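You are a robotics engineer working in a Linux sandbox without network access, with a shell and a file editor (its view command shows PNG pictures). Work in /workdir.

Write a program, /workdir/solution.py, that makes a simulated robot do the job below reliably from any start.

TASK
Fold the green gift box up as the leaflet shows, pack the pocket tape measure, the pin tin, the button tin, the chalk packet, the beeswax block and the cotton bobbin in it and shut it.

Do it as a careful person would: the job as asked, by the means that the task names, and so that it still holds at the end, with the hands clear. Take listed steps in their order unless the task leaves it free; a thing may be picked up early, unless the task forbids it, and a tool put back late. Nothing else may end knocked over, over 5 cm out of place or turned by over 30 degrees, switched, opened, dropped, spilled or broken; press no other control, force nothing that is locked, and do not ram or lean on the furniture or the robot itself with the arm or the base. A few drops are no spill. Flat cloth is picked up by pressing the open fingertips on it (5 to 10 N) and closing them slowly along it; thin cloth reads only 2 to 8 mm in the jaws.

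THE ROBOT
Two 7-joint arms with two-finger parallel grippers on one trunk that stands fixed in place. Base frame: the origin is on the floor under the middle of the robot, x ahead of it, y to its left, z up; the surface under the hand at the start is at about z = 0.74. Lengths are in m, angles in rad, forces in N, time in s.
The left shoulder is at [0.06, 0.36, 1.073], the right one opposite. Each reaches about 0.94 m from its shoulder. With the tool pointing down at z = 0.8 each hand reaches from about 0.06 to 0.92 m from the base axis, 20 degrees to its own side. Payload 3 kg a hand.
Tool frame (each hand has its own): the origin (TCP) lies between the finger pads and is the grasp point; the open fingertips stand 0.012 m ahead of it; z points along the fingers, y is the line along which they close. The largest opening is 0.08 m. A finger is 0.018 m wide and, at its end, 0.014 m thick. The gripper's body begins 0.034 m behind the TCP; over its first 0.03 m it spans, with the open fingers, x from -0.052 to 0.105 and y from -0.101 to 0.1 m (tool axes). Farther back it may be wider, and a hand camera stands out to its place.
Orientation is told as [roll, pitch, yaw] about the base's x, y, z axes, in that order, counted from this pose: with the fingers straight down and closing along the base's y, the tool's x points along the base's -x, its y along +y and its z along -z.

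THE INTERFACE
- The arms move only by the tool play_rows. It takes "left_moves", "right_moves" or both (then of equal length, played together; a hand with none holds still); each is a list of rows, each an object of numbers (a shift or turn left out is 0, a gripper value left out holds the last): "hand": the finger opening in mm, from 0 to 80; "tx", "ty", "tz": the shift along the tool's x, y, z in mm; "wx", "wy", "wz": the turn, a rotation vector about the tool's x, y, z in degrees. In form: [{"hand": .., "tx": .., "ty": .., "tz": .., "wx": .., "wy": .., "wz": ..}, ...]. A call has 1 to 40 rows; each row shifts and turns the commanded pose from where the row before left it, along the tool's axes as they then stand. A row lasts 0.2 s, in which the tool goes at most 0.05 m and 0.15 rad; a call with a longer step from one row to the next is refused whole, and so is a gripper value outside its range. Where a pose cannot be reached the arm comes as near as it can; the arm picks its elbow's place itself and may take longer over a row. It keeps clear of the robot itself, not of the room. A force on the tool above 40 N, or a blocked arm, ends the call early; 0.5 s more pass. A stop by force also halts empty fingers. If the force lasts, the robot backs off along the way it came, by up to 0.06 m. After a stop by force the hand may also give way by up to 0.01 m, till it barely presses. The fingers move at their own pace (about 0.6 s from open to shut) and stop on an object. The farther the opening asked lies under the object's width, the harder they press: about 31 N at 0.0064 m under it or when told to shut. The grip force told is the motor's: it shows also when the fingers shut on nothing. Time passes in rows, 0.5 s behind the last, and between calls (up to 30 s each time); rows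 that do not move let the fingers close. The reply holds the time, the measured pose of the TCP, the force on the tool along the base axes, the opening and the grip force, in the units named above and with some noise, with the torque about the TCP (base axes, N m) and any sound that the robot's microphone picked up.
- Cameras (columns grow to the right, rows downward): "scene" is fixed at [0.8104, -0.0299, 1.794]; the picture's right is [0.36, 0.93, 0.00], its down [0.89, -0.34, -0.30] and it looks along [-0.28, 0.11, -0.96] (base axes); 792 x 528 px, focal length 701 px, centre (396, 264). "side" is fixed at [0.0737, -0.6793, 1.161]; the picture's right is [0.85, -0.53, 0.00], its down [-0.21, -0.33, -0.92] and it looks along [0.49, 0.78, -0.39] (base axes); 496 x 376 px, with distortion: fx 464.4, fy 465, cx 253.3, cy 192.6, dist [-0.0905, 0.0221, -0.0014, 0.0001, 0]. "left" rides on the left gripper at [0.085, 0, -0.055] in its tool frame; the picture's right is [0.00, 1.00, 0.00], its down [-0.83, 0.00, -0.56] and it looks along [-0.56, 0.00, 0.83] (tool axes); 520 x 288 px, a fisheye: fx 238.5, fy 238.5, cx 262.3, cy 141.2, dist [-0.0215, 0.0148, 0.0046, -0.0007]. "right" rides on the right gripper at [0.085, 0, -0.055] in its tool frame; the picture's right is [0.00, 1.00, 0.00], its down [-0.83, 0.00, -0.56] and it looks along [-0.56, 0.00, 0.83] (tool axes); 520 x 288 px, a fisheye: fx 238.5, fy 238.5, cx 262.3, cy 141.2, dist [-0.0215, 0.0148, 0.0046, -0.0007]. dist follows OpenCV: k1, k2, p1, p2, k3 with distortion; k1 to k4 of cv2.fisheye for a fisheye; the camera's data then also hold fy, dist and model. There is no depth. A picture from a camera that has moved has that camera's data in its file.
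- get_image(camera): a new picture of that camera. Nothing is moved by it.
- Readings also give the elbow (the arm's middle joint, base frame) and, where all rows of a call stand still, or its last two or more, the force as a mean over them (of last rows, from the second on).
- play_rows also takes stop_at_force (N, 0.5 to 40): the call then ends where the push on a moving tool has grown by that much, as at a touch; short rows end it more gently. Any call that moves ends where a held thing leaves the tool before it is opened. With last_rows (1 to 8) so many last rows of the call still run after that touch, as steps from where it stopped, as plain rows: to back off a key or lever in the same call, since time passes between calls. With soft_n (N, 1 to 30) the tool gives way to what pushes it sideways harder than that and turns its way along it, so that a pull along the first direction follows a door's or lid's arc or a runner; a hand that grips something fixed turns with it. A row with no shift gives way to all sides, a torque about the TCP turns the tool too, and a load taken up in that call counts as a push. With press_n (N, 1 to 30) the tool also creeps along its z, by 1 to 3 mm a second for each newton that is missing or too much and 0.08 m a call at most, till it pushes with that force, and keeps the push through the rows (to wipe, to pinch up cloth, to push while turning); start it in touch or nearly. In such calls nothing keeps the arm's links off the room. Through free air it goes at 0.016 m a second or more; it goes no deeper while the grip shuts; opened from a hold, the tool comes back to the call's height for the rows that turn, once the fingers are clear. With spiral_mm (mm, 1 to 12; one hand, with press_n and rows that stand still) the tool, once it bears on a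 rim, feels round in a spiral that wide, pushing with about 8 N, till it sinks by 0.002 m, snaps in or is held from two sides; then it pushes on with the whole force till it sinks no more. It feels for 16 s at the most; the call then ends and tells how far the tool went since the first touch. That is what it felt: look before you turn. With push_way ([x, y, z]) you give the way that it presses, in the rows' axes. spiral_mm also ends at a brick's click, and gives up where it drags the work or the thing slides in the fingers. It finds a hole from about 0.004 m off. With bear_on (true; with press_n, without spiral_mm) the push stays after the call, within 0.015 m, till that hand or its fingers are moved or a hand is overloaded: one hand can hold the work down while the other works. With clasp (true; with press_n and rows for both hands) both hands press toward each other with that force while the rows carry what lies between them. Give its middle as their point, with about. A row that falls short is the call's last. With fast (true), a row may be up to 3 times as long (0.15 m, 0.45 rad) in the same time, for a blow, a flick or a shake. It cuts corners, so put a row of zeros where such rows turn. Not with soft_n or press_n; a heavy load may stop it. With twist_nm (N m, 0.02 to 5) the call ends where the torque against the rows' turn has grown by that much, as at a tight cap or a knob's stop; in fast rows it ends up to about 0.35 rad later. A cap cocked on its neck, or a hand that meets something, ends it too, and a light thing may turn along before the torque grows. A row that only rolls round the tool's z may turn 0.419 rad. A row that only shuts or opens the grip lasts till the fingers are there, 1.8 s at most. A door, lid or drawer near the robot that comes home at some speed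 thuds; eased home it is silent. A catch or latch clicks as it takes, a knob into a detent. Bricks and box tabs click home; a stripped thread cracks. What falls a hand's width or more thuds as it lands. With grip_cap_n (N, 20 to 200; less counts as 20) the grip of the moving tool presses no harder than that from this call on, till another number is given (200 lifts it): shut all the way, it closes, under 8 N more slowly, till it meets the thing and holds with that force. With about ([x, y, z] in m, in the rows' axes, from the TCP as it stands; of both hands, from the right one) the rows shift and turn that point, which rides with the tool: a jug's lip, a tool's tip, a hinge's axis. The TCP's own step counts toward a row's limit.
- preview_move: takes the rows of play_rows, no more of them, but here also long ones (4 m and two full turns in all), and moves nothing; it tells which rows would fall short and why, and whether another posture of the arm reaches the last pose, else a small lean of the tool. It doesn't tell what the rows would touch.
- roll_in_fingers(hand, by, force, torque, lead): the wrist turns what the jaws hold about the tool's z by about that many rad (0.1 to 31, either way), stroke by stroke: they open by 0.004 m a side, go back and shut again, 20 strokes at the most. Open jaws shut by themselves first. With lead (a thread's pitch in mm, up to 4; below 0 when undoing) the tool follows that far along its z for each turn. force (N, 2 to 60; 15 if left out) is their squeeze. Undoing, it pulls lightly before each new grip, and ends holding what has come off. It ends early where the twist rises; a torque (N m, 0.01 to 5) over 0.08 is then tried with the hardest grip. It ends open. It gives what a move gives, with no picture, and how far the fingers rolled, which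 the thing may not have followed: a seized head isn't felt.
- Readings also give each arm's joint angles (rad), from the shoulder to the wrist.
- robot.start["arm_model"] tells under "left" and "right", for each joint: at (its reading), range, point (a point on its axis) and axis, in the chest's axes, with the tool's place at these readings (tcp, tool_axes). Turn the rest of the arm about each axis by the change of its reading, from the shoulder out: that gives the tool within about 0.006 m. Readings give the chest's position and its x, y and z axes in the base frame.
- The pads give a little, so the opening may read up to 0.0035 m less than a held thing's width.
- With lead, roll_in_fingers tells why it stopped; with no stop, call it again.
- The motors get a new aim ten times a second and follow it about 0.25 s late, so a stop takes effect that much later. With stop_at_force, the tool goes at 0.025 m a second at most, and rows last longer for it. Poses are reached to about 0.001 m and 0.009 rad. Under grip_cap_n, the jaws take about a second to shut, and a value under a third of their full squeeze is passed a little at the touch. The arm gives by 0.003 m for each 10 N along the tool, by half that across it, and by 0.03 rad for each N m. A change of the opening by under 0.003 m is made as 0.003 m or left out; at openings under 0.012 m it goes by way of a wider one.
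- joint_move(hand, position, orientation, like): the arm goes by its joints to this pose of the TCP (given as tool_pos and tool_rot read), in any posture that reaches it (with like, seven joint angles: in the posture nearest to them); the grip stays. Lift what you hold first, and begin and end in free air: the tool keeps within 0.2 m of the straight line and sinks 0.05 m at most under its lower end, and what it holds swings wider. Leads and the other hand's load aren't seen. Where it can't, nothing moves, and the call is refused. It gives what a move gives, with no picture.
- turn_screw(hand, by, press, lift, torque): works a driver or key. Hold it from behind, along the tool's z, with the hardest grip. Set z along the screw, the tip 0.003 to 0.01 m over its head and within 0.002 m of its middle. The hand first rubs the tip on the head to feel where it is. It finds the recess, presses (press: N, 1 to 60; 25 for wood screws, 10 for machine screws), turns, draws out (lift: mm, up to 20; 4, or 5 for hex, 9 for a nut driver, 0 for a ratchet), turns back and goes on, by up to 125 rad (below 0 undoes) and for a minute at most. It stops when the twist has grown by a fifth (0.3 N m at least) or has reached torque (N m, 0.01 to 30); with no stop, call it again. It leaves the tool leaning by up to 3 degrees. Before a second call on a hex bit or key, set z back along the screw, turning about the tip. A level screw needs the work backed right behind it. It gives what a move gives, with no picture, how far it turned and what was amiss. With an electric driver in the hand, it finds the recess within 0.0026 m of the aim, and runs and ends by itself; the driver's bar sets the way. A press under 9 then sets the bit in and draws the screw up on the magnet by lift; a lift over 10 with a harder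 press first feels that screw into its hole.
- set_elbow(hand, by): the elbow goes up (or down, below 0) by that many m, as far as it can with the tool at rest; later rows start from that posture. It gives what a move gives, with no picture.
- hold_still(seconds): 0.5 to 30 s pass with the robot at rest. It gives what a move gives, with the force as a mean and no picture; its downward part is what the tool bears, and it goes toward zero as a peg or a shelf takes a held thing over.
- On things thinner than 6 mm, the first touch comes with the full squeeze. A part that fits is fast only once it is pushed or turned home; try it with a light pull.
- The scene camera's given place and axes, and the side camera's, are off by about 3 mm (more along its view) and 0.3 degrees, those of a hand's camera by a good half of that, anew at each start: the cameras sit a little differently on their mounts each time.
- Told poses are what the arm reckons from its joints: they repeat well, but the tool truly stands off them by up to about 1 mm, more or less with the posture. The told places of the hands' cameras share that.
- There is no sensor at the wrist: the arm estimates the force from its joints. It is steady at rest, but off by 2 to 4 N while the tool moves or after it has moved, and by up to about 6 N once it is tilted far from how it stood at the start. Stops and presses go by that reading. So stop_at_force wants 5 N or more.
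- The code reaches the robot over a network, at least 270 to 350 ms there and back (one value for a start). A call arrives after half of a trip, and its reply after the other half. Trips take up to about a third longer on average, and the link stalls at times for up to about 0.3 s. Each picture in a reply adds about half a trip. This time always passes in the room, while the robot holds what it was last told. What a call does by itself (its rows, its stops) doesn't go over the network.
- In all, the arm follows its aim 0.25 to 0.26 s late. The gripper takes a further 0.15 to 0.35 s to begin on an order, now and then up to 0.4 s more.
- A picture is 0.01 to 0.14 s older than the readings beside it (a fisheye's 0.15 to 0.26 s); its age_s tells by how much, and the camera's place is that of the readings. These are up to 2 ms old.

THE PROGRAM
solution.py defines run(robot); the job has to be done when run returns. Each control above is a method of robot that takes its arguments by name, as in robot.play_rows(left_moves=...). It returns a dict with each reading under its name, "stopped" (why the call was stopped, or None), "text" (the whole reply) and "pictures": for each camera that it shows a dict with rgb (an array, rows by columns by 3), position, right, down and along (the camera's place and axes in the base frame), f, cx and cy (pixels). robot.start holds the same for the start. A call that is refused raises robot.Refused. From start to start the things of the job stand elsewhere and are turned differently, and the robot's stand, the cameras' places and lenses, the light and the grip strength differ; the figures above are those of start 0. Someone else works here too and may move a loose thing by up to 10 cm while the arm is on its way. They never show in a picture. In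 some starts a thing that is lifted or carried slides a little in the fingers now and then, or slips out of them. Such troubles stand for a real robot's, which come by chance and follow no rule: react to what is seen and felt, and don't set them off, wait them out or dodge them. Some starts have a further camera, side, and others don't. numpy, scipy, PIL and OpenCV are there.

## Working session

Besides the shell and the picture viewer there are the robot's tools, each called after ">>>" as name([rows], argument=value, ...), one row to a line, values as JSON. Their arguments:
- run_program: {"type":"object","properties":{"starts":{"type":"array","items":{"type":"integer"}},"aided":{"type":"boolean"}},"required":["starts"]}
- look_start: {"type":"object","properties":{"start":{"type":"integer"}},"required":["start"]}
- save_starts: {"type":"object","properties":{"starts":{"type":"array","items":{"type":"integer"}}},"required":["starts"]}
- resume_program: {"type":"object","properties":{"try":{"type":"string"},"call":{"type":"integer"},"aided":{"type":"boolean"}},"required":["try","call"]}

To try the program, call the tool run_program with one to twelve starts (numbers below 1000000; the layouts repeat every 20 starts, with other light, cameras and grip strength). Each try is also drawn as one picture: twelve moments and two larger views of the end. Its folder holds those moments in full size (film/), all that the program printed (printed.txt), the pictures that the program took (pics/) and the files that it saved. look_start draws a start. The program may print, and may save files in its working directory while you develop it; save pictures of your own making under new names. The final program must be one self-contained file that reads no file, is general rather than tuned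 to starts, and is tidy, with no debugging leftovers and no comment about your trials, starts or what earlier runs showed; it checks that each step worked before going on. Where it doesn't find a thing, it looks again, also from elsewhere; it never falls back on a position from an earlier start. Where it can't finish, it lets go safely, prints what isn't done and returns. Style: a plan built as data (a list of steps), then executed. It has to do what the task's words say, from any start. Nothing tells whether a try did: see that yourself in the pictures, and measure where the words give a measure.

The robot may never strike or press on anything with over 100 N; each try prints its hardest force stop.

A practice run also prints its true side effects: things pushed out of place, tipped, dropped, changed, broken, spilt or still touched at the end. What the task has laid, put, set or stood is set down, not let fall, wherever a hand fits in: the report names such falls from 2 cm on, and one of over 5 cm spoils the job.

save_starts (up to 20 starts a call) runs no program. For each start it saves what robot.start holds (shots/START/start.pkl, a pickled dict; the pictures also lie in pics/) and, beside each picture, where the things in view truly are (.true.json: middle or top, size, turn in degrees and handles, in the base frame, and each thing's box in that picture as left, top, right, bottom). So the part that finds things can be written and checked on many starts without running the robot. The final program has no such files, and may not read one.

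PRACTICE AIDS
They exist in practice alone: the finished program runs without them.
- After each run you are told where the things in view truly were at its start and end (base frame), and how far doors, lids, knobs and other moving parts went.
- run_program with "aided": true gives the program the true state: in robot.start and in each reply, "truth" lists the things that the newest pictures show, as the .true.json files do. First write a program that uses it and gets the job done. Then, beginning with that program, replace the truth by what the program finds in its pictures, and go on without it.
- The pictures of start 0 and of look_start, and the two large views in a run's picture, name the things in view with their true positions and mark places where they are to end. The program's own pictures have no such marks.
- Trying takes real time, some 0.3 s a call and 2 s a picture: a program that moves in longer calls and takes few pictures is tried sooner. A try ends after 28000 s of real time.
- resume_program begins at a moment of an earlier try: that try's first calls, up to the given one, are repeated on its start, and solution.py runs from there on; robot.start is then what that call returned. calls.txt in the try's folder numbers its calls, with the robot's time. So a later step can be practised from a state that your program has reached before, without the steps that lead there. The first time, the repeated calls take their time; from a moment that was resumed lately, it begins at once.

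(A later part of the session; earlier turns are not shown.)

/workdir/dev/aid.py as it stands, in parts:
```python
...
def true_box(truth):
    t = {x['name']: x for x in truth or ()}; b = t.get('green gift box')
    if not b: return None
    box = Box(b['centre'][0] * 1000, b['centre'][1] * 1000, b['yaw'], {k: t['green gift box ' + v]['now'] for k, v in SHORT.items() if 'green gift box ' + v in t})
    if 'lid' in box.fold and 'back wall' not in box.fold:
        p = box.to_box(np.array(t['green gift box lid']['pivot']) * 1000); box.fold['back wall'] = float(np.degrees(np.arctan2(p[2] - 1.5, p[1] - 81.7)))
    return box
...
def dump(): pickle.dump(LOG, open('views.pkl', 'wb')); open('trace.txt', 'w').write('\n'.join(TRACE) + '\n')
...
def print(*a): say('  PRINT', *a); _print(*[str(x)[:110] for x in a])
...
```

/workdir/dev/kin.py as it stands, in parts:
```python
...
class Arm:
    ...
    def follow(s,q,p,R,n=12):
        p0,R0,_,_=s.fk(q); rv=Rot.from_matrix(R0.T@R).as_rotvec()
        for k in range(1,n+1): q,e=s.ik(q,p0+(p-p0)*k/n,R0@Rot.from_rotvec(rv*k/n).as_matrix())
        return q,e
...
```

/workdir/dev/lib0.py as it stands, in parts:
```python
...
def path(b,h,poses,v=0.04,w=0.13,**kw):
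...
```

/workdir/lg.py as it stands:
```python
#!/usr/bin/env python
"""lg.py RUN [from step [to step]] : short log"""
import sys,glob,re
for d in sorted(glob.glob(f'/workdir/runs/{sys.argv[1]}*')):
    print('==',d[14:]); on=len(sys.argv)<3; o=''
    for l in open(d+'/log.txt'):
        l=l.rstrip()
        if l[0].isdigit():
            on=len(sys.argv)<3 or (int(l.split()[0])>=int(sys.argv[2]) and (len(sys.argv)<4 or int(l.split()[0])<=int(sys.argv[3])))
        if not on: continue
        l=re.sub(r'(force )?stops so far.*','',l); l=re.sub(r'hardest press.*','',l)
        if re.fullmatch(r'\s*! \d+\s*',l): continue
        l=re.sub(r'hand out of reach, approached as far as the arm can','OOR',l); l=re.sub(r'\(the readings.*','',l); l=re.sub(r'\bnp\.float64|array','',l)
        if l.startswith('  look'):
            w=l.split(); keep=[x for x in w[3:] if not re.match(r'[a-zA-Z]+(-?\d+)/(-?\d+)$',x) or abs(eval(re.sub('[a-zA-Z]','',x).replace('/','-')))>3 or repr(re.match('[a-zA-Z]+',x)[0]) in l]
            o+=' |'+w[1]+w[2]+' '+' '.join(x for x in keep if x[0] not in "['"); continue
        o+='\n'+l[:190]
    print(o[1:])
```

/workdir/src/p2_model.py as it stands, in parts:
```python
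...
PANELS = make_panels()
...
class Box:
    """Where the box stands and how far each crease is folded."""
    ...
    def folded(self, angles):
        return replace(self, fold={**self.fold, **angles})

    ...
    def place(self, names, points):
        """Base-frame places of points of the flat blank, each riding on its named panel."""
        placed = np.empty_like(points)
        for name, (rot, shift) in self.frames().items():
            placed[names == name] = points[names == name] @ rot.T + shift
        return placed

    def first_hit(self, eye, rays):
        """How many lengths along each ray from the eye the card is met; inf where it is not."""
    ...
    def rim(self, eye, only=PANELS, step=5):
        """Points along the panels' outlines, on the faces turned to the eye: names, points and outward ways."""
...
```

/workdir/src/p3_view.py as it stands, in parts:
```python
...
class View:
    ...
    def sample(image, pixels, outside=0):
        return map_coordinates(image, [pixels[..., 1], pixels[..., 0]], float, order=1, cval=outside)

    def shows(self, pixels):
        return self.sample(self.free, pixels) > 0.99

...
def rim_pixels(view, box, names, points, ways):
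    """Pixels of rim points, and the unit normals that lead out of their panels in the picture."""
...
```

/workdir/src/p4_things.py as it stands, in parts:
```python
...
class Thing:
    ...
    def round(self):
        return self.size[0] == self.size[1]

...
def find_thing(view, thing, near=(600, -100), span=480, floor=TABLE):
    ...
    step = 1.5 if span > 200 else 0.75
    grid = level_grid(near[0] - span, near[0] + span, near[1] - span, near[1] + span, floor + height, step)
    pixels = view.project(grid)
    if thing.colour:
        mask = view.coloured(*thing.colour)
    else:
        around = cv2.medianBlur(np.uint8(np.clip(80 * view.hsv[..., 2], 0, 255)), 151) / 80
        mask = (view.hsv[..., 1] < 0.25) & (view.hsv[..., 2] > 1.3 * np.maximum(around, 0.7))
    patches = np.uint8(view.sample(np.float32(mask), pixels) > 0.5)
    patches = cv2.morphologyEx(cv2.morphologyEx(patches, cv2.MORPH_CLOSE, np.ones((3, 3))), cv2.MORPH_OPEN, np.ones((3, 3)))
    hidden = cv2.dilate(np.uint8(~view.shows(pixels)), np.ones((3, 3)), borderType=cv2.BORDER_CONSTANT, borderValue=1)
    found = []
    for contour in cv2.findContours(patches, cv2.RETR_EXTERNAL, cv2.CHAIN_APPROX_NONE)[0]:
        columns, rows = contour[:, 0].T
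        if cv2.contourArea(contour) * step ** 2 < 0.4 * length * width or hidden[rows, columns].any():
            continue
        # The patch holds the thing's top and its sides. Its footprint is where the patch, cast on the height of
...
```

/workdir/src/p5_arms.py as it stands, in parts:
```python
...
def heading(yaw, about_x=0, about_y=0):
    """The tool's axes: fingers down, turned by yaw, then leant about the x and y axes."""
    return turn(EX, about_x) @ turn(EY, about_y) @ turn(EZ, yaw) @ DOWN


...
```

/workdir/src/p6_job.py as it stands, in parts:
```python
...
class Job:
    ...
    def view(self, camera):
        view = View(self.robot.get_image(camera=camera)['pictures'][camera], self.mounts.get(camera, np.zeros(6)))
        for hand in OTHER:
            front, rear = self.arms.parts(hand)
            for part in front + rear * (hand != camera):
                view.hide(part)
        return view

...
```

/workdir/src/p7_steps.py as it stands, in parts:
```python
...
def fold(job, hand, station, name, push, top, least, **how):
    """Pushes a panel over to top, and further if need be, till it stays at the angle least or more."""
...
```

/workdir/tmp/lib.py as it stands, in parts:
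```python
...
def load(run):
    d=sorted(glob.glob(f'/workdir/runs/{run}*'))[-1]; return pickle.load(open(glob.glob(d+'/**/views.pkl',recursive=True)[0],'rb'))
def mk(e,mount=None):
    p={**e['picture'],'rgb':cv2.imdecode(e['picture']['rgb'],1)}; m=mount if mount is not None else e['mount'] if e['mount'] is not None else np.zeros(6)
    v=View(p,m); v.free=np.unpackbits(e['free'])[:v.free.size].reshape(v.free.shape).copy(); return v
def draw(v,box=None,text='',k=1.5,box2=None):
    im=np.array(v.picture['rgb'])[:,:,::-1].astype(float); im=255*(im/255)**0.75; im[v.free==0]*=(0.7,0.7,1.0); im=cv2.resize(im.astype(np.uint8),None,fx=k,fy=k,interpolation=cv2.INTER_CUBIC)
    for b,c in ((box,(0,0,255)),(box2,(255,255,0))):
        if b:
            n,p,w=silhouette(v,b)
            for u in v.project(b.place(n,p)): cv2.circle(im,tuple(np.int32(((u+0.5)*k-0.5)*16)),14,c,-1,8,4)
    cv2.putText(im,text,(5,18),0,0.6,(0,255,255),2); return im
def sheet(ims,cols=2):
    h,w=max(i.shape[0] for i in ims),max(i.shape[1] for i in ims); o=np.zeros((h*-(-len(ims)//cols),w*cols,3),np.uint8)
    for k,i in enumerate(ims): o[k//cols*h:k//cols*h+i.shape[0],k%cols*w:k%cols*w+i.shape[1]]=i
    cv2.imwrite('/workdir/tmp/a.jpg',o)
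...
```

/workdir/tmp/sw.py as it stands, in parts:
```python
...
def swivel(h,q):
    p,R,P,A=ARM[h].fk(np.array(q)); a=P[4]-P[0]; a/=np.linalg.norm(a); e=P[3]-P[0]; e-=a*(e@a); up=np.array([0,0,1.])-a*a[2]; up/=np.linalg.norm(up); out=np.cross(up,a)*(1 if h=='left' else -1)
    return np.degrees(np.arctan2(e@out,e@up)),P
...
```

```bash
cd /workdir; for s in 201 205 206 217; do ./lg.py 084_start$s 16 23 | cut -c1-210 | sed -E 's/np.float32//g' | grep -v "OOR.*short by 0.00[0-9]" | head -60; done
```

```text
== 084_start201
16 raise the back wall call 288 t726 510,188,2 |293r d-0.5,-1.4,-0.5 |298l d-0.3,-2.0,-0.3 |312l d0.3,-3.5,-0.2 T81/85 I98/94 fl41/53
17 pack the pocket tape measure call 312 t791 510,183,2
  thing pocket tape measure [442. -97.] m0.08 (([443., -95., 749.]), 0, 16) |322r d-1.0,0.5,-0.2 |331r d0.1,-0.1,0.6
  thing pocket tape measure [458. 155.] m0.24 (([459., 154., 752.]), 0, -58)
18 pack the pin tin call 331 t826 509,183,2
  thing pin tin [ 417. -323.] m0.11 (([ 417., -322.,  748.]), 0, 1) |339r d0.9,0.3,0.5 |348r d-0.2,-0.2,0.6
  thing pin tin none (([452., 218., 751.]), 0, None)
  PRINT pack the pin tin: the pin tin does not show in the box |354r d-0.3,-0.3,0.6
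  thing pin tin [449. 218.] m0.08 (([452., 218., 751.]), 0, 0)
19 pack the button tin call 354 t870 509,183,2
  thing button tin [366.   9.] m0.06 (([366.,   9., 749.]), 0, -25) |362r d0.2,0.5,0.6 |371r d-0.1,-0.2,0.6
  thing button tin [565. 154.] m0.16 (([565., 153., 752.]), 0, -28)
20 pack the chalk packet call 371 t900 509,183,2
  thing chalk packet [ 590. -115.] m0.15 (([ 590., -114.,  748.]), 0, -1)
  ! 375 stopped in row 4 (right hand): the force on the tool changed by as much as was asked; the commanded pose now lies on the row's line, as far along as t
  thing chalk packet [ 537. -109.] m0.15 (([ 537., -108.,  748.]), 0, 0) |386r d-1.3,1.8,0.3 |395r d-0.4,-0.0,0.6
  thing chalk packet [565. 224.] m0.10 (([564., 223., 751.]), 0, 1)
21 pack the beeswax block call 395 t943 510,183,2
  thing beeswax block [ 694. -126.] m0.08 (([ 694., -125.,  749.]), 0, 1) |403r FAILED d-0.4,-0.0,0.6 |410r d-0.5,0.1,0.6
  thing beeswax block [508. 224.] m0.10 (([509., 224., 752.]), 0, 2)
22 pack the cotton bobbin call 410 t971 510,183,2
  thing cotton bobbin [ 486. -266.] m0.11 (([ 486., -265.,  749.]), 0, -76) |418r d0.0,-0.8,0.7 |425r d-0.0,0.1,0.6
  thing cotton bobbin [513. 162.] m0.13 (([513., 160., 752.]), 0, 14)
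23 shut the lid call 425 t1002 510,183,2 |428r d-1.0,-0.9,0.5 |452r d-0.4,-1.6,-0.3 L91/94
  PRINT done
== 084_start205
16 raise the back wall call 221 t567 540,155,-3 |226r d0.8,-1.6,0.3 |232l d-0.6,-1.3,0.3 |246l d0.4,-2.6,-0.5 T80/84 I99/95 fl48/51
17 pack the pocket tape measure call 246 t634 539,149,-2
  thing pocket tape measure [ 598. -145.] m0.10 (([ 598., -142.,  749.]), 0, 53) |256r d0.7,-1.6,0.4 |265r d1.9,-1.5,0.3
  thing pocket tape measure [490. 125.] m0.23 (([487., 126., 752.]), 0, -60)
18 pack the pin tin call 265 t670 540,151,-3
  thing pin tin [ 530. -338.] m0.10 (([ 531., -336.,  748.]), 0, 0) |273r d1.6,-2.0,0.1 |282r d1.3,-1.3,0.2
  thing pin tin [484. 188.] m0.07 (([484., 189., 751.]), 0, 0)
19 pack the button tin call 282 t705 539,152,-3
  thing button tin [ 806. -177.] m0.06 (([ 805., -175.,  749.]), 0, -63) |290r d1.8,-1.7,0.2 |299r d2.1,-1.4,0.4
  thing button tin [595. 116.] m0.12 (([592., 116., 752.]), 0, -60)
20 pack the chalk packet call 299 t738 540,151,-3
  thing chalk packet [806. -91.] m0.14 (([804., -89., 748.]), 0, -1) |307r d-1.5,0.9,0.2 |316r d1.3,-3.1,0.3 F85/90
  thing chalk packet [597. 189.] m0.10 (([595., 190., 751.]), 0, 0)
21 pack the beeswax block call 316 t770 539,153,-3
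  thing beeswax block [727.   8.] m0.07 (([726.,  11., 749.]), 0, 0)
  ! 323 stopped in row 6 (right hand): the held thing left the tool; the commanded pose is now the measured one
  PRINT pack the beeswax block: stopped in row 6 (right hand): the held thing left the tool; the commanded pose is now the measured one |330r d1.3,-1.1,0.2
  thing beeswax block none (([658.,  75., 749.]), 0, None)
  thing beeswax block [660.  73.] m0.08 (([658.,  75., 749.]), 0, 0)
  ! 335 stopped in row 5 (right hand): the force on the tool passed its limit at 40 N
  PRINT pack the beeswax block: stopped in row 5 (right hand): the force on the tool passed its limit at 40 N  |342r d1.5,-1.3,0.2
  thing beeswax block none (([658.,  75., 749.]), 0, None)
  thing beeswax block [660.  73.] m0.08 (([658.,  75., 749.]), 0, 0)
  ! 347 stopped in row 5 (right hand): the force on the tool passed its limit at 40 N
  PRINT pack the beeswax block: stopped in row 5 (right hand): the force on the tool passed its limit at 40 N 
  PRINT Not done from 21 pack the beeswax block
== 084_start206
16 raise the back wall call 321 t804 484,194,6 |326r d-0.8,-1.3,-0.1 |332l d0.4,-1.4,0.1 |346l d0.6,-3.2,0.0 fl45/51
17 pack the pocket tape measure call 346 t871 484,192,6
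  thing pocket tape measure [ 599. -258.] m0.09 (([ 600., -256.,  749.]), 0, -32) |356r d-1.0,-0.1,-0.1
  ! 358 stopped in row 5 (right hand): the force on the tool changed by as much as was asked; the commanded pose now lies on the row's line, as far along as t |365r d0.1,-0.5,-0.3 F86/90
  thing pocket tape measure none (([434., 158., 752.]), 0, None)
  PRINT pack the pocket tape measure: the pocket tape measure does not show in the box |371r d0.5,-0.8,-0.3
  thing pocket tape measure none (([434., 158., 752.]), 0, None)
  PRINT pack the pocket tape measure: the pocket tape measure is not to be seen |389r d0.7,-0.3,-0.3
  thing pocket tape measure none (([434., 158., 752.]), 0, None)
  PRINT pack the pocket tape measure: the pocket tape measure is not to be seen
  PRINT Not done from 17 pack the pocket tape measure
== 084_start217
16 raise the back wall call 175 t474 462,217,-12 |180r d-0.2,0.2,-0.6 |186l d-0.6,1.6,-0.5 |200l d-1.2,-1.8,-0.4 fl47/53
17 pack the pocket tape measure call 200 t539 459,213,-12
  thing pocket tape measure [ 713. -114.] m0.07 (([ 713., -113.,  749.]), 0, 29) |210r d-0.7,1.4,-0.2 |219r d0.4,1.5,-0.3
  thing pocket tape measure [403. 202.] m0.21 (([403., 199., 752.]), 0, -44)
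18 pack the pin tin call 219 t576 461,216,-12
  thing pin tin [597.  63.] m0.10 (([597.,  62., 748.]), 0, 0) |227r d0.5,1.9,-0.5 |236r d0.4,1.8,-0.4
  thing pin tin [412. 265.] m0.07 (([412., 263., 751.]), 0, 0)
19 pack the button tin call 236 t607 461,217,-12
  thing button tin [ 535. -144.] m0.06 (([ 535., -146.,  749.]), 0, -73) |244r d0.3,1.4,-0.2 |253r d0.6,1.8,-0.2
  thing button tin [508. 172.] m0.12 (([506., 170., 752.]), 0, 21)
20 pack the chalk packet call 253 t638 461,217,-12
  thing chalk packet [636. -49.] m0.13 (([636., -50., 748.]), 0, 0) |261r d0.2,1.4,-0.4 |270r d-0.0,1.3,-0.3
  thing chalk packet [524. 240.] m0.09 (([523., 239., 751.]), 0, 0)
21 pack the beeswax block call 270 t669 461,216,-12
  ! 271  right OOR: row 7 (row 7: the arm is stretched; short by 0.023 m and 0.052 rad)
  PRINT pack the beeswax block: the right hand falls short of its pose
  ! 275  right OOR: row 2 (row 2: the arm is stretched; short by 0.013 m and 0.0 rad) |277r d0.1,1.4,-0.4
  thing beeswax block none (([721., 155., 749.]), 0, None)
  PRINT pack the beeswax block: the right hand falls short of its pose
  ! 290  right OOR: row 2 (row 2: the arm is stretched; short by 0.011 m and 0.0 rad) |292r d-0.6,1.2,-0.3
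  thing beeswax block none (([721., 155., 749.]), 0, None)
  PRINT pack the beeswax block: the right hand falls short of its pose
  PRINT Not done from 21 pack the beeswax block
```

```bash
cd /workdir; cat > tmp/q.py <<'E'
exec(open('tmp/lib.py').read())
ims=[]
for run,ns in (('084_start206',(365,371)),('084_start201',(348,354,403,425))):
    L=load(run)
    for e in L:
        if e['n'] in ns:
            v=mk(e); ims.append(draw(v,None,f"{run[-3:]} {e['n']}",1.4))
sheet(ims,2)
E
python tmp/q.py
```

```text
(no output)
```

View /workdir/tmp/a.jpg

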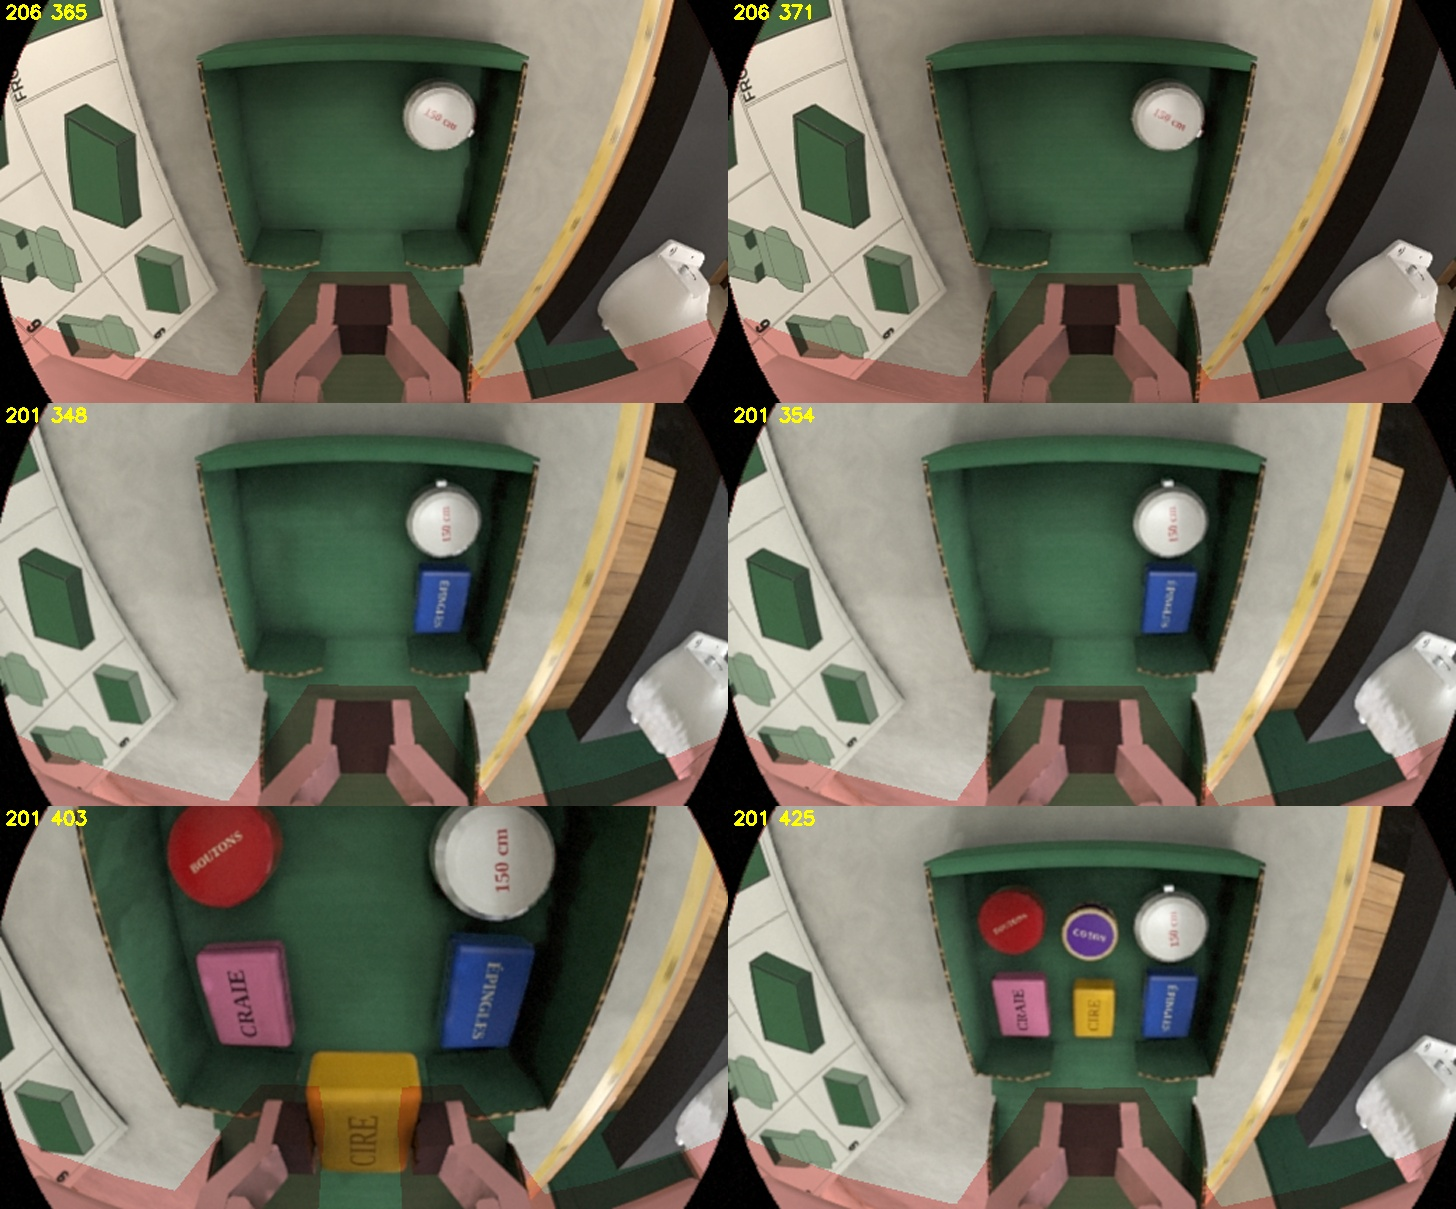

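```bash
cd /workdir; cat > tmp/q.py <<'E'
import json,glob,numpy as np
N=['pocket tape measure','pin tin','button tin','chalk packet','beeswax block','cotton bobbin']
for s in range(20):
    T={}
    for f in glob.glob(f'shots/{s}/**/*.true.json',recursive=True):
        j=json.load(open(f)); j=j if isinstance(j,list) else j.get('things',j)
        for t in j: T[t['name']]=t
    b=T.get('green gift box')
    print(s,np.round(np.array(b['centre'][:2])*1000),round(b['yaw']),' '.join(f"({T[n]['centre'][0]*1000:.0f},{T[n]['centre'][1]*1000:.0f})r{np.hypot(T[n]['centre'][0]*1000-60,T[n]['centre'][1]*1000+360):.0f}" if n in T else '-' for n in N),[k for k in T if k not in N and not k.startswith('green')])
E
python tmp/q.py; grep -h "thing beeswax" runs/084_start217/log.txt | head -2; python - <<'E'
import pickle
S=pickle.load(open('/workdir/runs/084_start217/states.pkl','rb')); print({k:v[0].round() for k,v in S[1]['places'].items()})
E
```

```text
0 [570. 203.] -6 (345,-193)r330 (495,-131)r492 (384,5)r488 (639,-226)r594 (595,-56)r615 (477,-17)r540 []
1 [545. 175.] 32 (443,-95)r466 (418,-321)r360 (366,9)r479 (590,-114)r584 (694,-125)r676 (486,-265)r436 []
2 [576. 108.] 1 (693,-276)r639 (445,-156)r436 (591,-237)r545 (522,-208)r486 (703,-94)r696 (497,-316)r439 ['leaflet']
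3 [625. 158.] 13 (491,-87)r510 (487,-184)r462 (834,-129)r808 (720,-155)r691 (637,-157)r612 (629,-264)r577 ['leaflet']
4 [505. 113.] -20 (377,-201)r355 (681,-375)r621 (495,-259)r447 (603,-255)r553 (451,-399)r393 (535,-140)r523 []
5 [588. 190.] -24 (598,-141)r581 (531,-336)r472 (805,-175)r768 (804,-89)r792 (726,11)r762 (640,-227)r595 []
6 [466.  37.] 12 (600,-256)r550 (304,-157)r317 (350,-270)r304 (502,-253)r455 (417,-348)r357 (514,-385)r455 ['leaflet']
7 [569.  38.] 1 (498,-224)r459 (685,-320)r626 (643,-215)r601 (756,-197)r715 (773,-332)r714 (772,-104)r757 []
8 [390. 113.] 7 (475,-134)r473 (318,-180)r315 (539,-347)r479 (567,-261)r517 (568,-111)r566 (379,-286)r327 []
9 [563. 165.] 25 (691,-119)r675 (457,-47)r506 (612,-179)r581 (463,-325)r405 (490,-180)r466 (816,-227)r768 []
10 [541. 230.] -50 (407,-94)r437 (464,-187)r439 (603,-43)r629 (648,33)r707 (530,-216)r492 (616,-239)r569 []
11 [501.  95.] 2 (587,-342)r527 (530,-190)r500 (464,-265)r415 (452,-161)r440 (666,-98)r660 (708,-276)r653 []
12 [486. 119.] 23 (473,-342)r413 (543,-194)r511 (700,-93)r693 (332,-248)r294 (586,-337)r527 (407,-249)r364 ['leaflet']
13 [602. 271.] 30 (636,-77)r642 (776,-123)r754 (561,-7)r613 (719,41)r771 (819,-48)r821 (691,-160)r662 []
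14 [477. 194.] 17 (490,-76)r515 (363,-185)r350 (372,-80)r419 (455,-274)r404 (541,-203)r506 (579,-101)r580 []
15 [637. 104.] 8 (667,-346)r607 (560,-366)r500 (505,-202)r472 (435,-337)r376 (651,-173)r620 (714,-271)r660 ['leaflet']
16 [509. 208.] 19 (350,-23)r445 (459,-241)r416 (349,-130)r369 (636,-178)r604 (524,-93)r535 (442,-161)r431 ['leaflet']
17 [465. 271.] -9 (713,-113)r698 (597,62)r683 (535,-146)r521 (636,-50)r654 (721,155)r838 (683,24)r732 []
18 [569. 183.] 12 (439,-10)r516 (516,-93)r528 (626,-182)r593 (621,-295)r565 (589,-87)r595 (709,-197)r669 []
19 [464. 167.] 8 (726,-172)r692 (515,-174)r492 (433,-128)r439 (510,-272)r459 (638,-265)r586 (624,-60)r639 []
  thing beeswax block none (array([721., 155., 749.]), 0, None)
  thing beeswax block none (array([721., 155., 749.]), 0, None)
{'pocket tape measure': array([ 715., -112.]), 'pin tin': array([597.,  63.]), 'button tin': array([ 535., -146.]), 'chalk packet': array([636., -48.]), 'beeswax block': array([721., 156.]), 'cotton bobbin': array([686.,  27.])}
```

```bash
cd /workdir; cat > tmp/q.py <<'E'
import glob,re,numpy as np,pickle
N=['pocket tape measure','pin tin','button tin','chalk packet','beeswax block','cotton bobbin','green gift box']
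for d in sorted(glob.glob('runs/07[5-9]*')+glob.glob('runs/08*')):
    try: L=pickle.load(open(d+'/views.pkl','rb'))
    except Exception: continue
    steps={int(re.search(r'call (\d+)',l)[1]):l.split()[0] for l in open(d+'/log.txt') if l[0].isdigit() and 'call' in l}
    last={}; o=[]
    for e in L:
        k=steps[max([k for k in steps if k<e['n']] or [min(steps)])] if steps else '?'
        for t in e['truth'] or ():
            if t['name'] in N:
                p=np.array(t['centre'])*1000
                if t['name'] in last and np.linalg.norm(p-last[t['name']][0])>22:
                    if t['name']==N[-1] and k in('1','9','13'): pass
                    elif k.isdigit() and 17<=int(k)<=22 and t['name']==N[int(k)-17] and p[2]>751: pass
                    else: o.append(f"{t['name'][:8]} step{k} n{last[t['name']][1]}-{e['n']} {np.linalg.norm(p-last[t['name']][0]):.0f}")
                last[t['name']]=p,e['n']
    if o: print(d[5:],o)
E
python tmp/q.py
```

```text
078_start100 ['green gi step8 n121-139 279', 'green gi step8 n139-148 223']
078_start104 ['green gi step8 n92-110 280', 'cotton b step8 n92-110 62', 'green gi step8 n110-120 224']
078_start106 ['green gi step8 n99-118 279', 'green gi step8 n118-126 225']
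078_start108 ['green gi step8 n107-125 277', 'green gi step8 n125-133 212']
078_start117 ['green gi step8 n112-130 270', 'green gi step8 n130-138 206', 'green gi step8 n138-142 124', 'green gi step8 n142-153 75']Traceback (most recent call last):
  File "/workdir/tmp/q.py", line 6, in <module>
    steps={int(re.search(r'call (\d+)',l)[1]):l.split()[0] for l in open(d+'/log.txt') if l[0].isdigit() and 'call' in l}
                                                                    ~~~~^^^^^^^^^^^^^^
FileNotFoundError: [Errno 2] No such file or directory: 'runs/081_start104/log.txt'
```

```bash
cd /workdir; sed -i "s/glob.glob('runs\/07\[5-9\]\*')+glob.glob('runs\/08\*')/glob.glob('runs\/08[24]*')/" tmp/q.py; python tmp/q.py
```

```text
084_start200 ['cotton b step9 n125-149 76', 'green gi step16 n245-256 28', 'green gi step16 n261-272 27']
084_start201 ['pin tin step18 n339-348 73', 'chalk pa step20 n373-378 53', 'chalk pa step20 n386-395 71']
084_start205 ['pin tin step18 n273-282 70', 'chalk pa step20 n307-316 72', 'beeswax  step21 n318-330 93']
084_start206 ['green gi step8 n125-143 50']
084_start209 ['green gi step16 n247-259 28', 'green gi step16 n265-277 27']
084_start217 ['pin tin step18 n227-236 71', 'chalk pa step20 n261-270 71']
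```

```bash
cd /workdir; cat > tmp/q.py <<'E'
exec(open('tmp/lib.py').read())
ims=[]
for run,ns in (('084_start209',(174,180)),('084_start216',(179,)),('084_start200',(173,179))):
    L=load(run)
    for e in L:
        if e['n'] in ns:
            v=mk(e); t=true_box(e['truth']); ims.append(draw(v,None,f"{run[-3:]} {e['n']}",1.4))
sheet(ims,2)
E
python tmp/q.py
```

```text
(no output)
```

View /workdir/tmp/a.jpg

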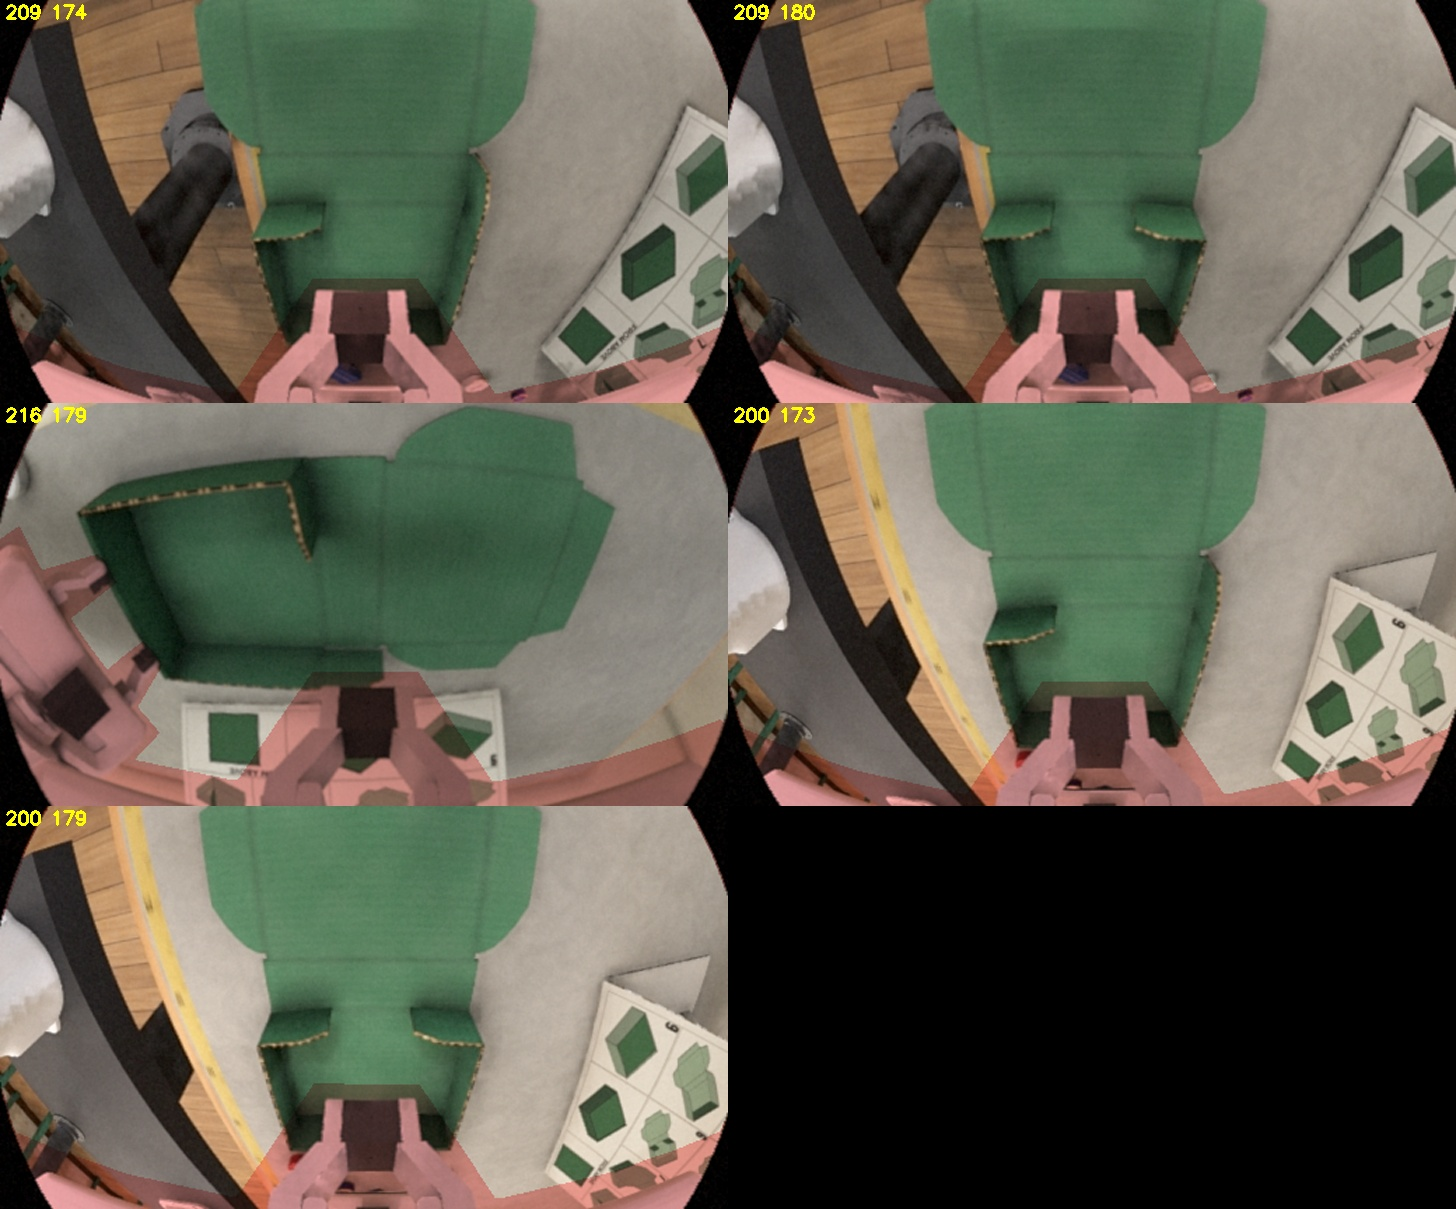

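```bash
cd /workdir; cat > tmp/bench.py <<'E'
exec(open('tmp/lib.py').read())
from multiprocessing import Pool
def cases():
    for d in sorted(glob.glob('runs/08[24]*')+glob.glob('runs/078*')):
        try: L=pickle.load(open(d+'/views.pkl','rb'))
        except Exception: continue
        for e in L:
            t=true_box(e['truth']) if e.get('changed') else None
            if t and abs(t.x-e['prior'][0])+abs(t.y-e['prior'][1])<20 and (t.fold.get('wall top',0)<10 or t.fold.get('inner wall',0)>80):
                yield d[5:],e,t
def curve(view,box,name):
    panel, angles = PANELS[name], np.arange(-2, 125, 2)
    moving, out = [name], []
    for other, child in PANELS.items(): moving += [other] * (child.parent in moving)
    rgb = cv2.GaussianBlur(np.asarray(view.picture['rgb'], np.float32), (0, 0), 0.7)
    grey = (np.ptp(rgb, axis=2) < 0.25 * rgb.max(2)) & (rgb.max(2) > 60)
    table = np.median(rgb[grey], 0) if grey.sum() > 1000 else np.float32(128)
    red, green, blue = np.moveaxis(rgb * 128 / table, 2, 0)
    g=(green - np.maximum(red, blue)) / (green + 8)
    gaps=np.arange(-6,6.1,0.5)
    for angle in angles:
        trial = box.folded({name: angle})
        names, points, ways = trial.rim(view.eye, moving, 4)
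        free = (points[:, :2] - panel.hinge) @ panel.out > 12
        rays = trial.place(names, points - ways) - view.eye
        pixels, normals = rim_pixels(view, trial, names, points, ways)
        seen = free & (trial.first_hit(view.eye, rays) > 0.96) & view.shows(pixels)
        out.append((np.float16(view.sample(g,pixels[seen][:,None]+gaps[:,None]*normals[seen][:,None])),free.sum()))
    return out
def one(c):
    r,e,t=c; v=mk(e); box=Box(*e['prior']); o=[]
    for name in e['changed']:
        o.append((r,e['n'],name,t.fold.get(name,0),curve(v,box,name))); box=box.folded({name:t.fold.get(name,0)})
    return o
if __name__=='__main__':
    C=list(cases()); print(len(C))
    with Pool(2) as p: R=sum(p.map(one,C),[])
    pickle.dump(R,open('tmp/curves.pkl','wb'))
E
time python tmp/bench.py
cat > tmp/b2.py <<'E'
import pickle,numpy as np,collections
R=pickle.load(open('tmp/curves.pkl','rb')); A=np.arange(-2,125,2); I=lambda x:int(round((x+6)*2))
def old(p): c=np.clip((p-0.08)/0.12,0,1); return c[:,I(-2.5)]-(c[:,I(1)]*.6+c[:,I(1.5)]*.4)
def new(p,k=0.15): return np.clip((p[:,I(-2.5)]-p[:,I(1)])/k,-1,1)*np.clip((p[:,I(-2.5)]-0.08)/0.12,0,1)
def ridge(p,k=0.1): return np.clip((p[:,I(-3)]-p[:,I(0):I(2)+1].min(1))/k,-1,1)*np.clip((p[:,I(-3)]-0.08)/0.12,0,1)
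for nm,f in dict(old=old,new15=new,new10=lambda p:new(p,.1),new25=lambda p:new(p,.25),ridge=ridge,ridge2=lambda p:ridge(p,.2)).items():
    bad=[];E=collections.defaultdict(list);M=[]
    for r,n,name,t,cv in R:
        s=np.array([f(p.astype(float)).sum()/max(len(p),0.5*fr) for p,fr in cv]); a=A[s.argmax()]
        if abs(a-t)>11: bad.append((r[1:3]+r[-3:],n,name[:10],int(a),round(t)))
        else: E[name.replace('near ','').replace('far ','')+('0' if t<8 else '')].append(a-t); M.append(s.max()-s[abs(A-t)>20].max())
    print(nm,len(R),len(bad),bad[:12],'margin',np.percentile(M,[1,5,20]).round(2)); print('   ',{k:(round(min(v)),round(max(v))) for k,v in E.items()})
E
python tmp/b2.py
```

```text
326
old 340 84 [('78100', 84, 'near side', 46, 30), ('78100', 93, 'near side', 24, 0), ('78100', 119, 'near front', 82, 0), ('78101', 66, 'near side', 46, 28), ('78101', 76, 'near side', 24, 0), ('78102', 76, 'near side', 50, 27), ('78102', 85, 'near side', 26, 0), ('78102', 99, 'far side', 80, 0), ('78102', 111, 'near front', 82, 0), ('78102', 180, 'far back e', 78, 0), ('78104', 54, 'near side', 48, 27), ('78104', 78, 'far side', 80, 0)] margin [0.04 0.06 0.11]
    {'side0': (-9, 4), 'side': (-9, 10), 'front ear': (-4, 4), 'front wall0': (2, 10), 'back ear0': (-2, 2), 'back ear': (-7, -1), 'wing0': (-6, 4), 'wing': (-10, 7), 'flap': (-3, 0), 'back wall0': (-2, 2), 'lid': (-6, -6), 'flap0': (-2, -2)}
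new15 340 104 [('78100', 84, 'near side', 46, 30), ('78100', 93, 'near side', 28, 0), ('78100', 119, 'near front', 82, 0), ('78100', 121, 'front wall', 88, 0), ('78101', 66, 'near side', 46, 28), ('78101', 76, 'near side', 26, 0), ('78101', 104, 'front wall', 86, 0), ('78102', 76, 'near side', 48, 27), ('78102', 85, 'near side', 28, 0), ('78102', 99, 'far side', 80, 0), ('78102', 111, 'near front', 82, 0), ('78102', 113, 'front wall', 90, 0)] margin [0.04 0.08 0.22]
    {'side0': (-7, 4), 'side': (-8, 10), 'front ear': (-2, 4), 'back ear0': (-2, 2), 'back ear': (-6, 1), 'wing0': (-6, 6), 'wing': (-10, 7), 'flap': (-3, 0), 'back wall0': (-2, 2), 'lid': (-6, -6), 'flap0': (-2, -2), 'front wall0': (10, 10)}
new10 340 108 [('78100', 76, 'far side', 42, 29), ('78100', 84, 'near side', 46, 30), ('78100', 93, 'near side', 26, 0), ('78100', 119, 'near front', 82, 0), ('78100', 121, 'front wall', 88, 0), ('78101', 58, 'far side', 42, 30), ('78101', 66, 'near side', 46, 28), ('78101', 76, 'near side', 20, 0), ('78101', 104, 'front wall', 86, 0), ('78102', 76, 'near side', 50, 27), ('78102', 85, 'near side', 30, 0), ('78102', 99, 'far side', 80, 0)] margin [0.03 0.07 0.18]
    {'side0': (-9, 4), 'side': (-11, 10), 'front ear': (-2, 4), 'back ear0': (-2, 2), 'back ear': (-6, 1), 'wing0': (-6, 4), 'wing': (-10, 8), 'flap': (-3, 0), 'back wall0': (-2, 2), 'lid': (-6, -6), 'flap0': (-2, -2), 'front wall0': (10, 10)}
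new25 340 106 [('78100', 84, 'near side', 46, 30), ('78100', 93, 'near side', 28, 0), ('78100', 119, 'near front', 82, 0), ('78100', 121, 'front wall', 88, 0), ('78101', 66, 'near side', 46, 28), ('78101', 76, 'near side', 28, 0), ('78101', 104, 'front wall', 86, 0), ('78102', 76, 'near side', 48, 27), ('78102', 85, 'near side', 30, 0), ('78102', 99, 'far side', 80, 0), ('78102', 111, 'near front', 82, 0), ('78102', 113, 'front wall', 90, 0)] margin [0.03 0.06 0.21]
    {'side0': (-7, 6), 'side': (-6, 6), 'front ear': (-2, 4), 'back ear0': (-2, 0), 'back ear': (-6, 0), 'wing0': (-4, 8), 'wing': (-10, 7), 'flap': (-4, -1), 'back wall0': (-2, 2), 'lid': (-6, -6), 'flap0': (-2, -2), 'front wall0': (6, 8)}
ridge 340 111 [('78100', 76, 'far side', 42, 29), ('78100', 93, 'near side', 28, 0), ('78100', 119, 'near front', 82, 0), ('78100', 121, 'front wall', 88, 0), ('78101', 58, 'far side', 42, 30), ('78101', 66, 'near side', 46, 28), ('78101', 76, 'near side', 30, 0), ('78101', 104, 'front wall', 86, 0), ('78102', 68, 'far side', 42, 29), ('78102', 76, 'near side', 48, 27), ('78102', 85, 'near side', 28, 0), ('78102', 99, 'far side', 78, 0)] margin [0.02 0.04 0.08]
    {'side0': (-9, 6), 'side': (-10, 11), 'front ear': (-2, 4), 'back ear0': (-2, 2), 'back ear': (-6, 2), 'wing0': (-6, 0), 'wing': (-8, 9), 'flap': (-4, 1), 'back wall0': (-2, 2), 'lid': (-6, -6), 'flap0': (-2, -2)}
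ridge2 340 104 [('78100', 93, 'near side', 28, 0), ('78100', 119, 'near front', 82, 0), ('78100', 121, 'front wall', 88, 0), ('78101', 66, 'near side', 46, 28), ('78101', 76, 'near side', 24, 0), ('78101', 104, 'front wall', 86, 0), ('78102', 76, 'near side', 48, 27), ('78102', 85, 'near side', 28, 0), ('78102', 99, 'far side', 80, 0), ('78102', 111, 'near front', 84, 0), ('78102', 113, 'front wall', 90, 0), ('78102', 180, 'far back e', 78, 0)] margin [0.03 0.06 0.18]
    {'side0': (-7, 6), 'side': (-7, 10), 'front ear': (-2, 4), 'back ear0': (-2, 2), 'back ear': (-6, 1), 'wing0': (-6, 4), 'wing': (-8, 9), 'flap': (-3, 0), 'back wall0': (-2, 2), 'lid': (-6, -6), 'flap0': (-2, -2), 'front wall0': (10, 10)}
real	2m19.672s
user	4m26.556s
sys	0m0.866s
```

```bash
cd /workdir; cat > tmp/b1.py <<'E'
exec(open('tmp/lib.py').read())
R=pickle.load(open('tmp/curves.pkl','rb')); T={}
for r in {x[0] for x in R}:
    for e in load(r):
        t=true_box(e['truth'])
        if t: T[r,e['n']]=t.fold
R=[x for x in R if x[2] in T[x[0],x[1]]]; pickle.dump(R,open('tmp/curves.pkl','wb'))
E
python tmp/b1.py; sed -i 's/bad\[:12\]/collections.Counter(b[2] for b in bad),[b for b in bad if b[2]!="near side"][:8]/' tmp/b2.py; python tmp/b2.py; grep -h "look.*'ns'" runs/084*/log.txt | grep -o "ns[-0-9]*/[-0-9]*" | tr '\n' ' '; echo;  grep -h "look.*'fs'" runs/084*/log.txt | grep -o "fs[-0-9]*/[-0-9]*" | tr '\n' ' '
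```

```text
old 230 26 Counter({'near side': 18, 'flap': 4, 'near back ': 2, 'far side': 1, 'far back e': 1}) [('84201', 312, 'flap', -2, 53), ('84205', 246, 'flap', -2, 51), ('84206', 78, 'far side', 18, 31), ('84206', 346, 'flap', -2, 51), ('84209', 174, 'near back ', 22, 84), ('84209', 180, 'far back e', 20, 84), ('84216', 179, 'near back ', 2, 84), ('84217', 200, 'flap', -2, 53)] margin [0.05 0.08 0.13]
    {'side0': (-9, 4), 'side': (-9, 10), 'front ear': (-4, 4), 'back ear': (-7, -1), 'wing0': (-6, 4), 'wing': (-10, 7), 'flap': (-3, 0), 'lid': (-6, -6), 'flap0': (-2, -2)}
new15 230 23 Counter({'near side': 18, 'flap': 4, 'far side': 1}) [('84201', 312, 'flap', -2, 53), ('84205', 246, 'flap', -2, 51), ('84206', 78, 'far side', 42, 31), ('84206', 346, 'flap', -2, 51), ('84217', 200, 'flap', -2, 53)] margin [0.03 0.08 0.22]
    {'side0': (-7, 4), 'side': (-8, 10), 'front ear': (-2, 4), 'back ear': (-6, 1), 'wing0': (-6, 6), 'wing': (-10, 7), 'flap': (-3, 0), 'lid': (-6, -6), 'flap0': (-2, -2)}
new10 230 25 Counter({'near side': 18, 'flap': 4, 'far side': 3}) [('78100', 76, 'far side', 42, 29), ('78101', 58, 'far side', 42, 30), ('84201', 312, 'flap', -2, 53), ('84205', 246, 'flap', -2, 51), ('84206', 78, 'far side', 42, 31), ('84206', 346, 'flap', -2, 51), ('84217', 200, 'flap', -2, 53)] margin [0.03 0.07 0.17]
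    {'side0': (-9, 4), 'side': (-11, 10), 'front ear': (-2, 4), 'back ear': (-6, 1), 'wing0': (-6, 4), 'wing': (-10, 8), 'flap': (-3, 0), 'lid': (-6, -6), 'flap0': (-2, -2)}
new25 230 25 Counter({'near side': 19, 'flap': 4, 'far side': 1, 'near wing': 1}) [('84201', 312, 'flap', -2, 53), ('84205', 246, 'flap', -2, 51), ('84206', 78, 'far side', 42, 31), ('84206', 346, 'flap', -2, 51), ('84207', 199, 'near wing', 12, 0), ('84217', 200, 'flap', -2, 53)] margin [0.03 0.06 0.21]
    {'side0': (-7, 6), 'side': (-6, 6), 'front ear': (-2, 4), 'back ear': (-6, 0), 'wing0': (-4, 8), 'wing': (-10, 7), 'flap': (-4, -1), 'lid': (-6, -6), 'flap0': (-2, -2)}
ridge 230 27 Counter({'near side': 19, 'far side': 4, 'flap': 4}) [('78100', 76, 'far side', 42, 29), ('78101', 58, 'far side', 42, 30), ('78102', 68, 'far side', 42, 29), ('78117', 58, 'far side', 38, 26), ('84201', 312, 'flap', -2, 53), ('84205', 246, 'flap', -2, 51), ('84206', 346, 'flap', -2, 51), ('84217', 200, 'flap', -2, 53)] margin [0.02 0.04 0.08]
    {'side0': (-9, 6), 'side': (-10, 11), 'front ear': (-2, 4), 'back ear': (-6, 2), 'wing0': (-6, 0), 'wing': (-8, 9), 'flap': (-4, 1), 'lid': (-6, -6), 'flap0': (-2, -2)}
ridge2 230 21 Counter({'near side': 17, 'flap': 4}) [('84201', 312, 'flap', -2, 53), ('84205', 246, 'flap', -2, 51), ('84206', 346, 'flap', -2, 51), ('84217', 200, 'flap', -2, 53)] margin [0.03 0.06 0.15]
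    {'side0': (-7, 6), 'side': (-7, 10), 'front ear': (-2, 4), 'back ear': (-6, 1), 'wing0': (-6, 4), 'wing': (-8, 9), 'flap': (-3, 0), 'lid': (-6, -6), 'flap0': (-2, -2)}
ns34/29 ns29/29 ns80/81 ns24/28 ns27/28 ns81/82 ns34/28 ns82/82 ns50/5 ns30/30 ns28/30 ns81/81 ns33/28 ns79/80 ns39/26 ns81/81 ns34/29 ns29/29 ns81/82 ns32/26 ns28/26 ns80/80 ns28/28 ns80/82 ns34/28 ns29/28 ns81/82 ns33/27 ns28/27 ns80/82 
fs29/30 fs29/30 fs29/30 fs80/80 fs29/31 fs29/31 fs80/81 fs22/31 fs81/81 fs28/30 fs28/30 fs28/28 fs80/81 fs18/15 fs79/81 fs28/29 
```

```bash
cd /workdir; cat > tmp/q.py <<'E'
exec(open('tmp/lib.py').read()); sys.path.insert(0,'tmp'); from sw import *
np.set_printoptions(precision=2,suppress=True,linewidth=150)
def setsw(h,q,p,R,goal):
    A=ARM[h]
    for _ in range(400):
        s=swivel(h,q)[0]
        if abs(s-goal)<0.5: break
        p0,R0,P,Ax=A.fk(q); J=np.vstack([np.cross(Ax,p0-P).T,Ax.T]); n=np.linalg.svd(J)[2][-1]
        if (swivel(h,q+0.01*n)[0]-s)*(goal-s)<0: n=-n
        q,e=A.ik(q+0.02*n,p,R)
    return q
def dev(h,q0,q1):
    p0=ARM[h].fk(q0)[0]; D=np.array([ARM[h].fk(q0+(q1-q0)*t)[0]-p0 for t in np.linspace(0,1,21)]); return (D.min(0)*1000).round(),(D.max(0)*1000).round()
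for h,p,yaw,goal in (('left',(450,520,1020),-90,50),('right',(450,-250,1020),90,20)):
    p=np.array(p)/1000; R=heading(yaw); q0,e=ARM[h].follow(np.array(ST[h+'_joint angles']),p,R); print(h,q0,e,swivel(h,q0)[0])
    q=setsw(h,q0,p,R,goal); alt=q.copy(); alt[0]-=np.pi*np.sign(q[0]); alt[2]-=np.pi*np.sign(q[2]); alt[1]*=-1
    print(q,dev(h,q0,q)); print(alt,dev(h,q0,alt))
    qi=setsw(h,q0,p,R,-45); print('from inward',qi,dev(h,qi,q),dev(h,qi,alt))
E
python tmp/q.py
```

```text
left [ 0.   -0.34 -0.38  2.55 -0.16  0.92 -1.84] 3.7238956377093424e-06 7.916355511597096
[ 0.89 -0.87 -1.17  2.49 -0.84  1.24 -1.31] (array([-8., -0.,  0.]), array([ 0.,  5., 46.]))
[-2.25  0.87  1.97  2.49 -0.84  1.24 -1.31] (array([ -78.,  -59., -190.]), array([ 0., 14.,  0.]))
from inward [-1.62 -0.79  1.14  2.5   0.77  1.17 -2.55] (array([-66., -41.,   0.]), array([  0.,  17., 199.])) (array([ -68.,  -39., -109.]), array([0., 2., 0.]))
right [ 0.37 -0.37 -0.09  2.6  -0.04  0.91 -1.26] 3.910566770942726e-07 2.12455546074795
[ 1.01 -0.48 -0.72  2.59 -0.38  0.97 -1.  ] (array([ 0., -1., -0.]), array([ 0.,  0., 10.]))
[-2.14  0.48  2.43  2.59 -0.38  0.97 -1.  ] (array([ -50.,  -35., -150.]), array([ 0., 11.,  0.]))
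from inward [-0.89 -0.8   1.09  2.54  0.76  1.18 -1.89] (array([-21.,  -5.,   0.]), array([  0.,  11., 106.])) (array([ -62.,  -45., -142.]), array([0., 4., 0.]))
```

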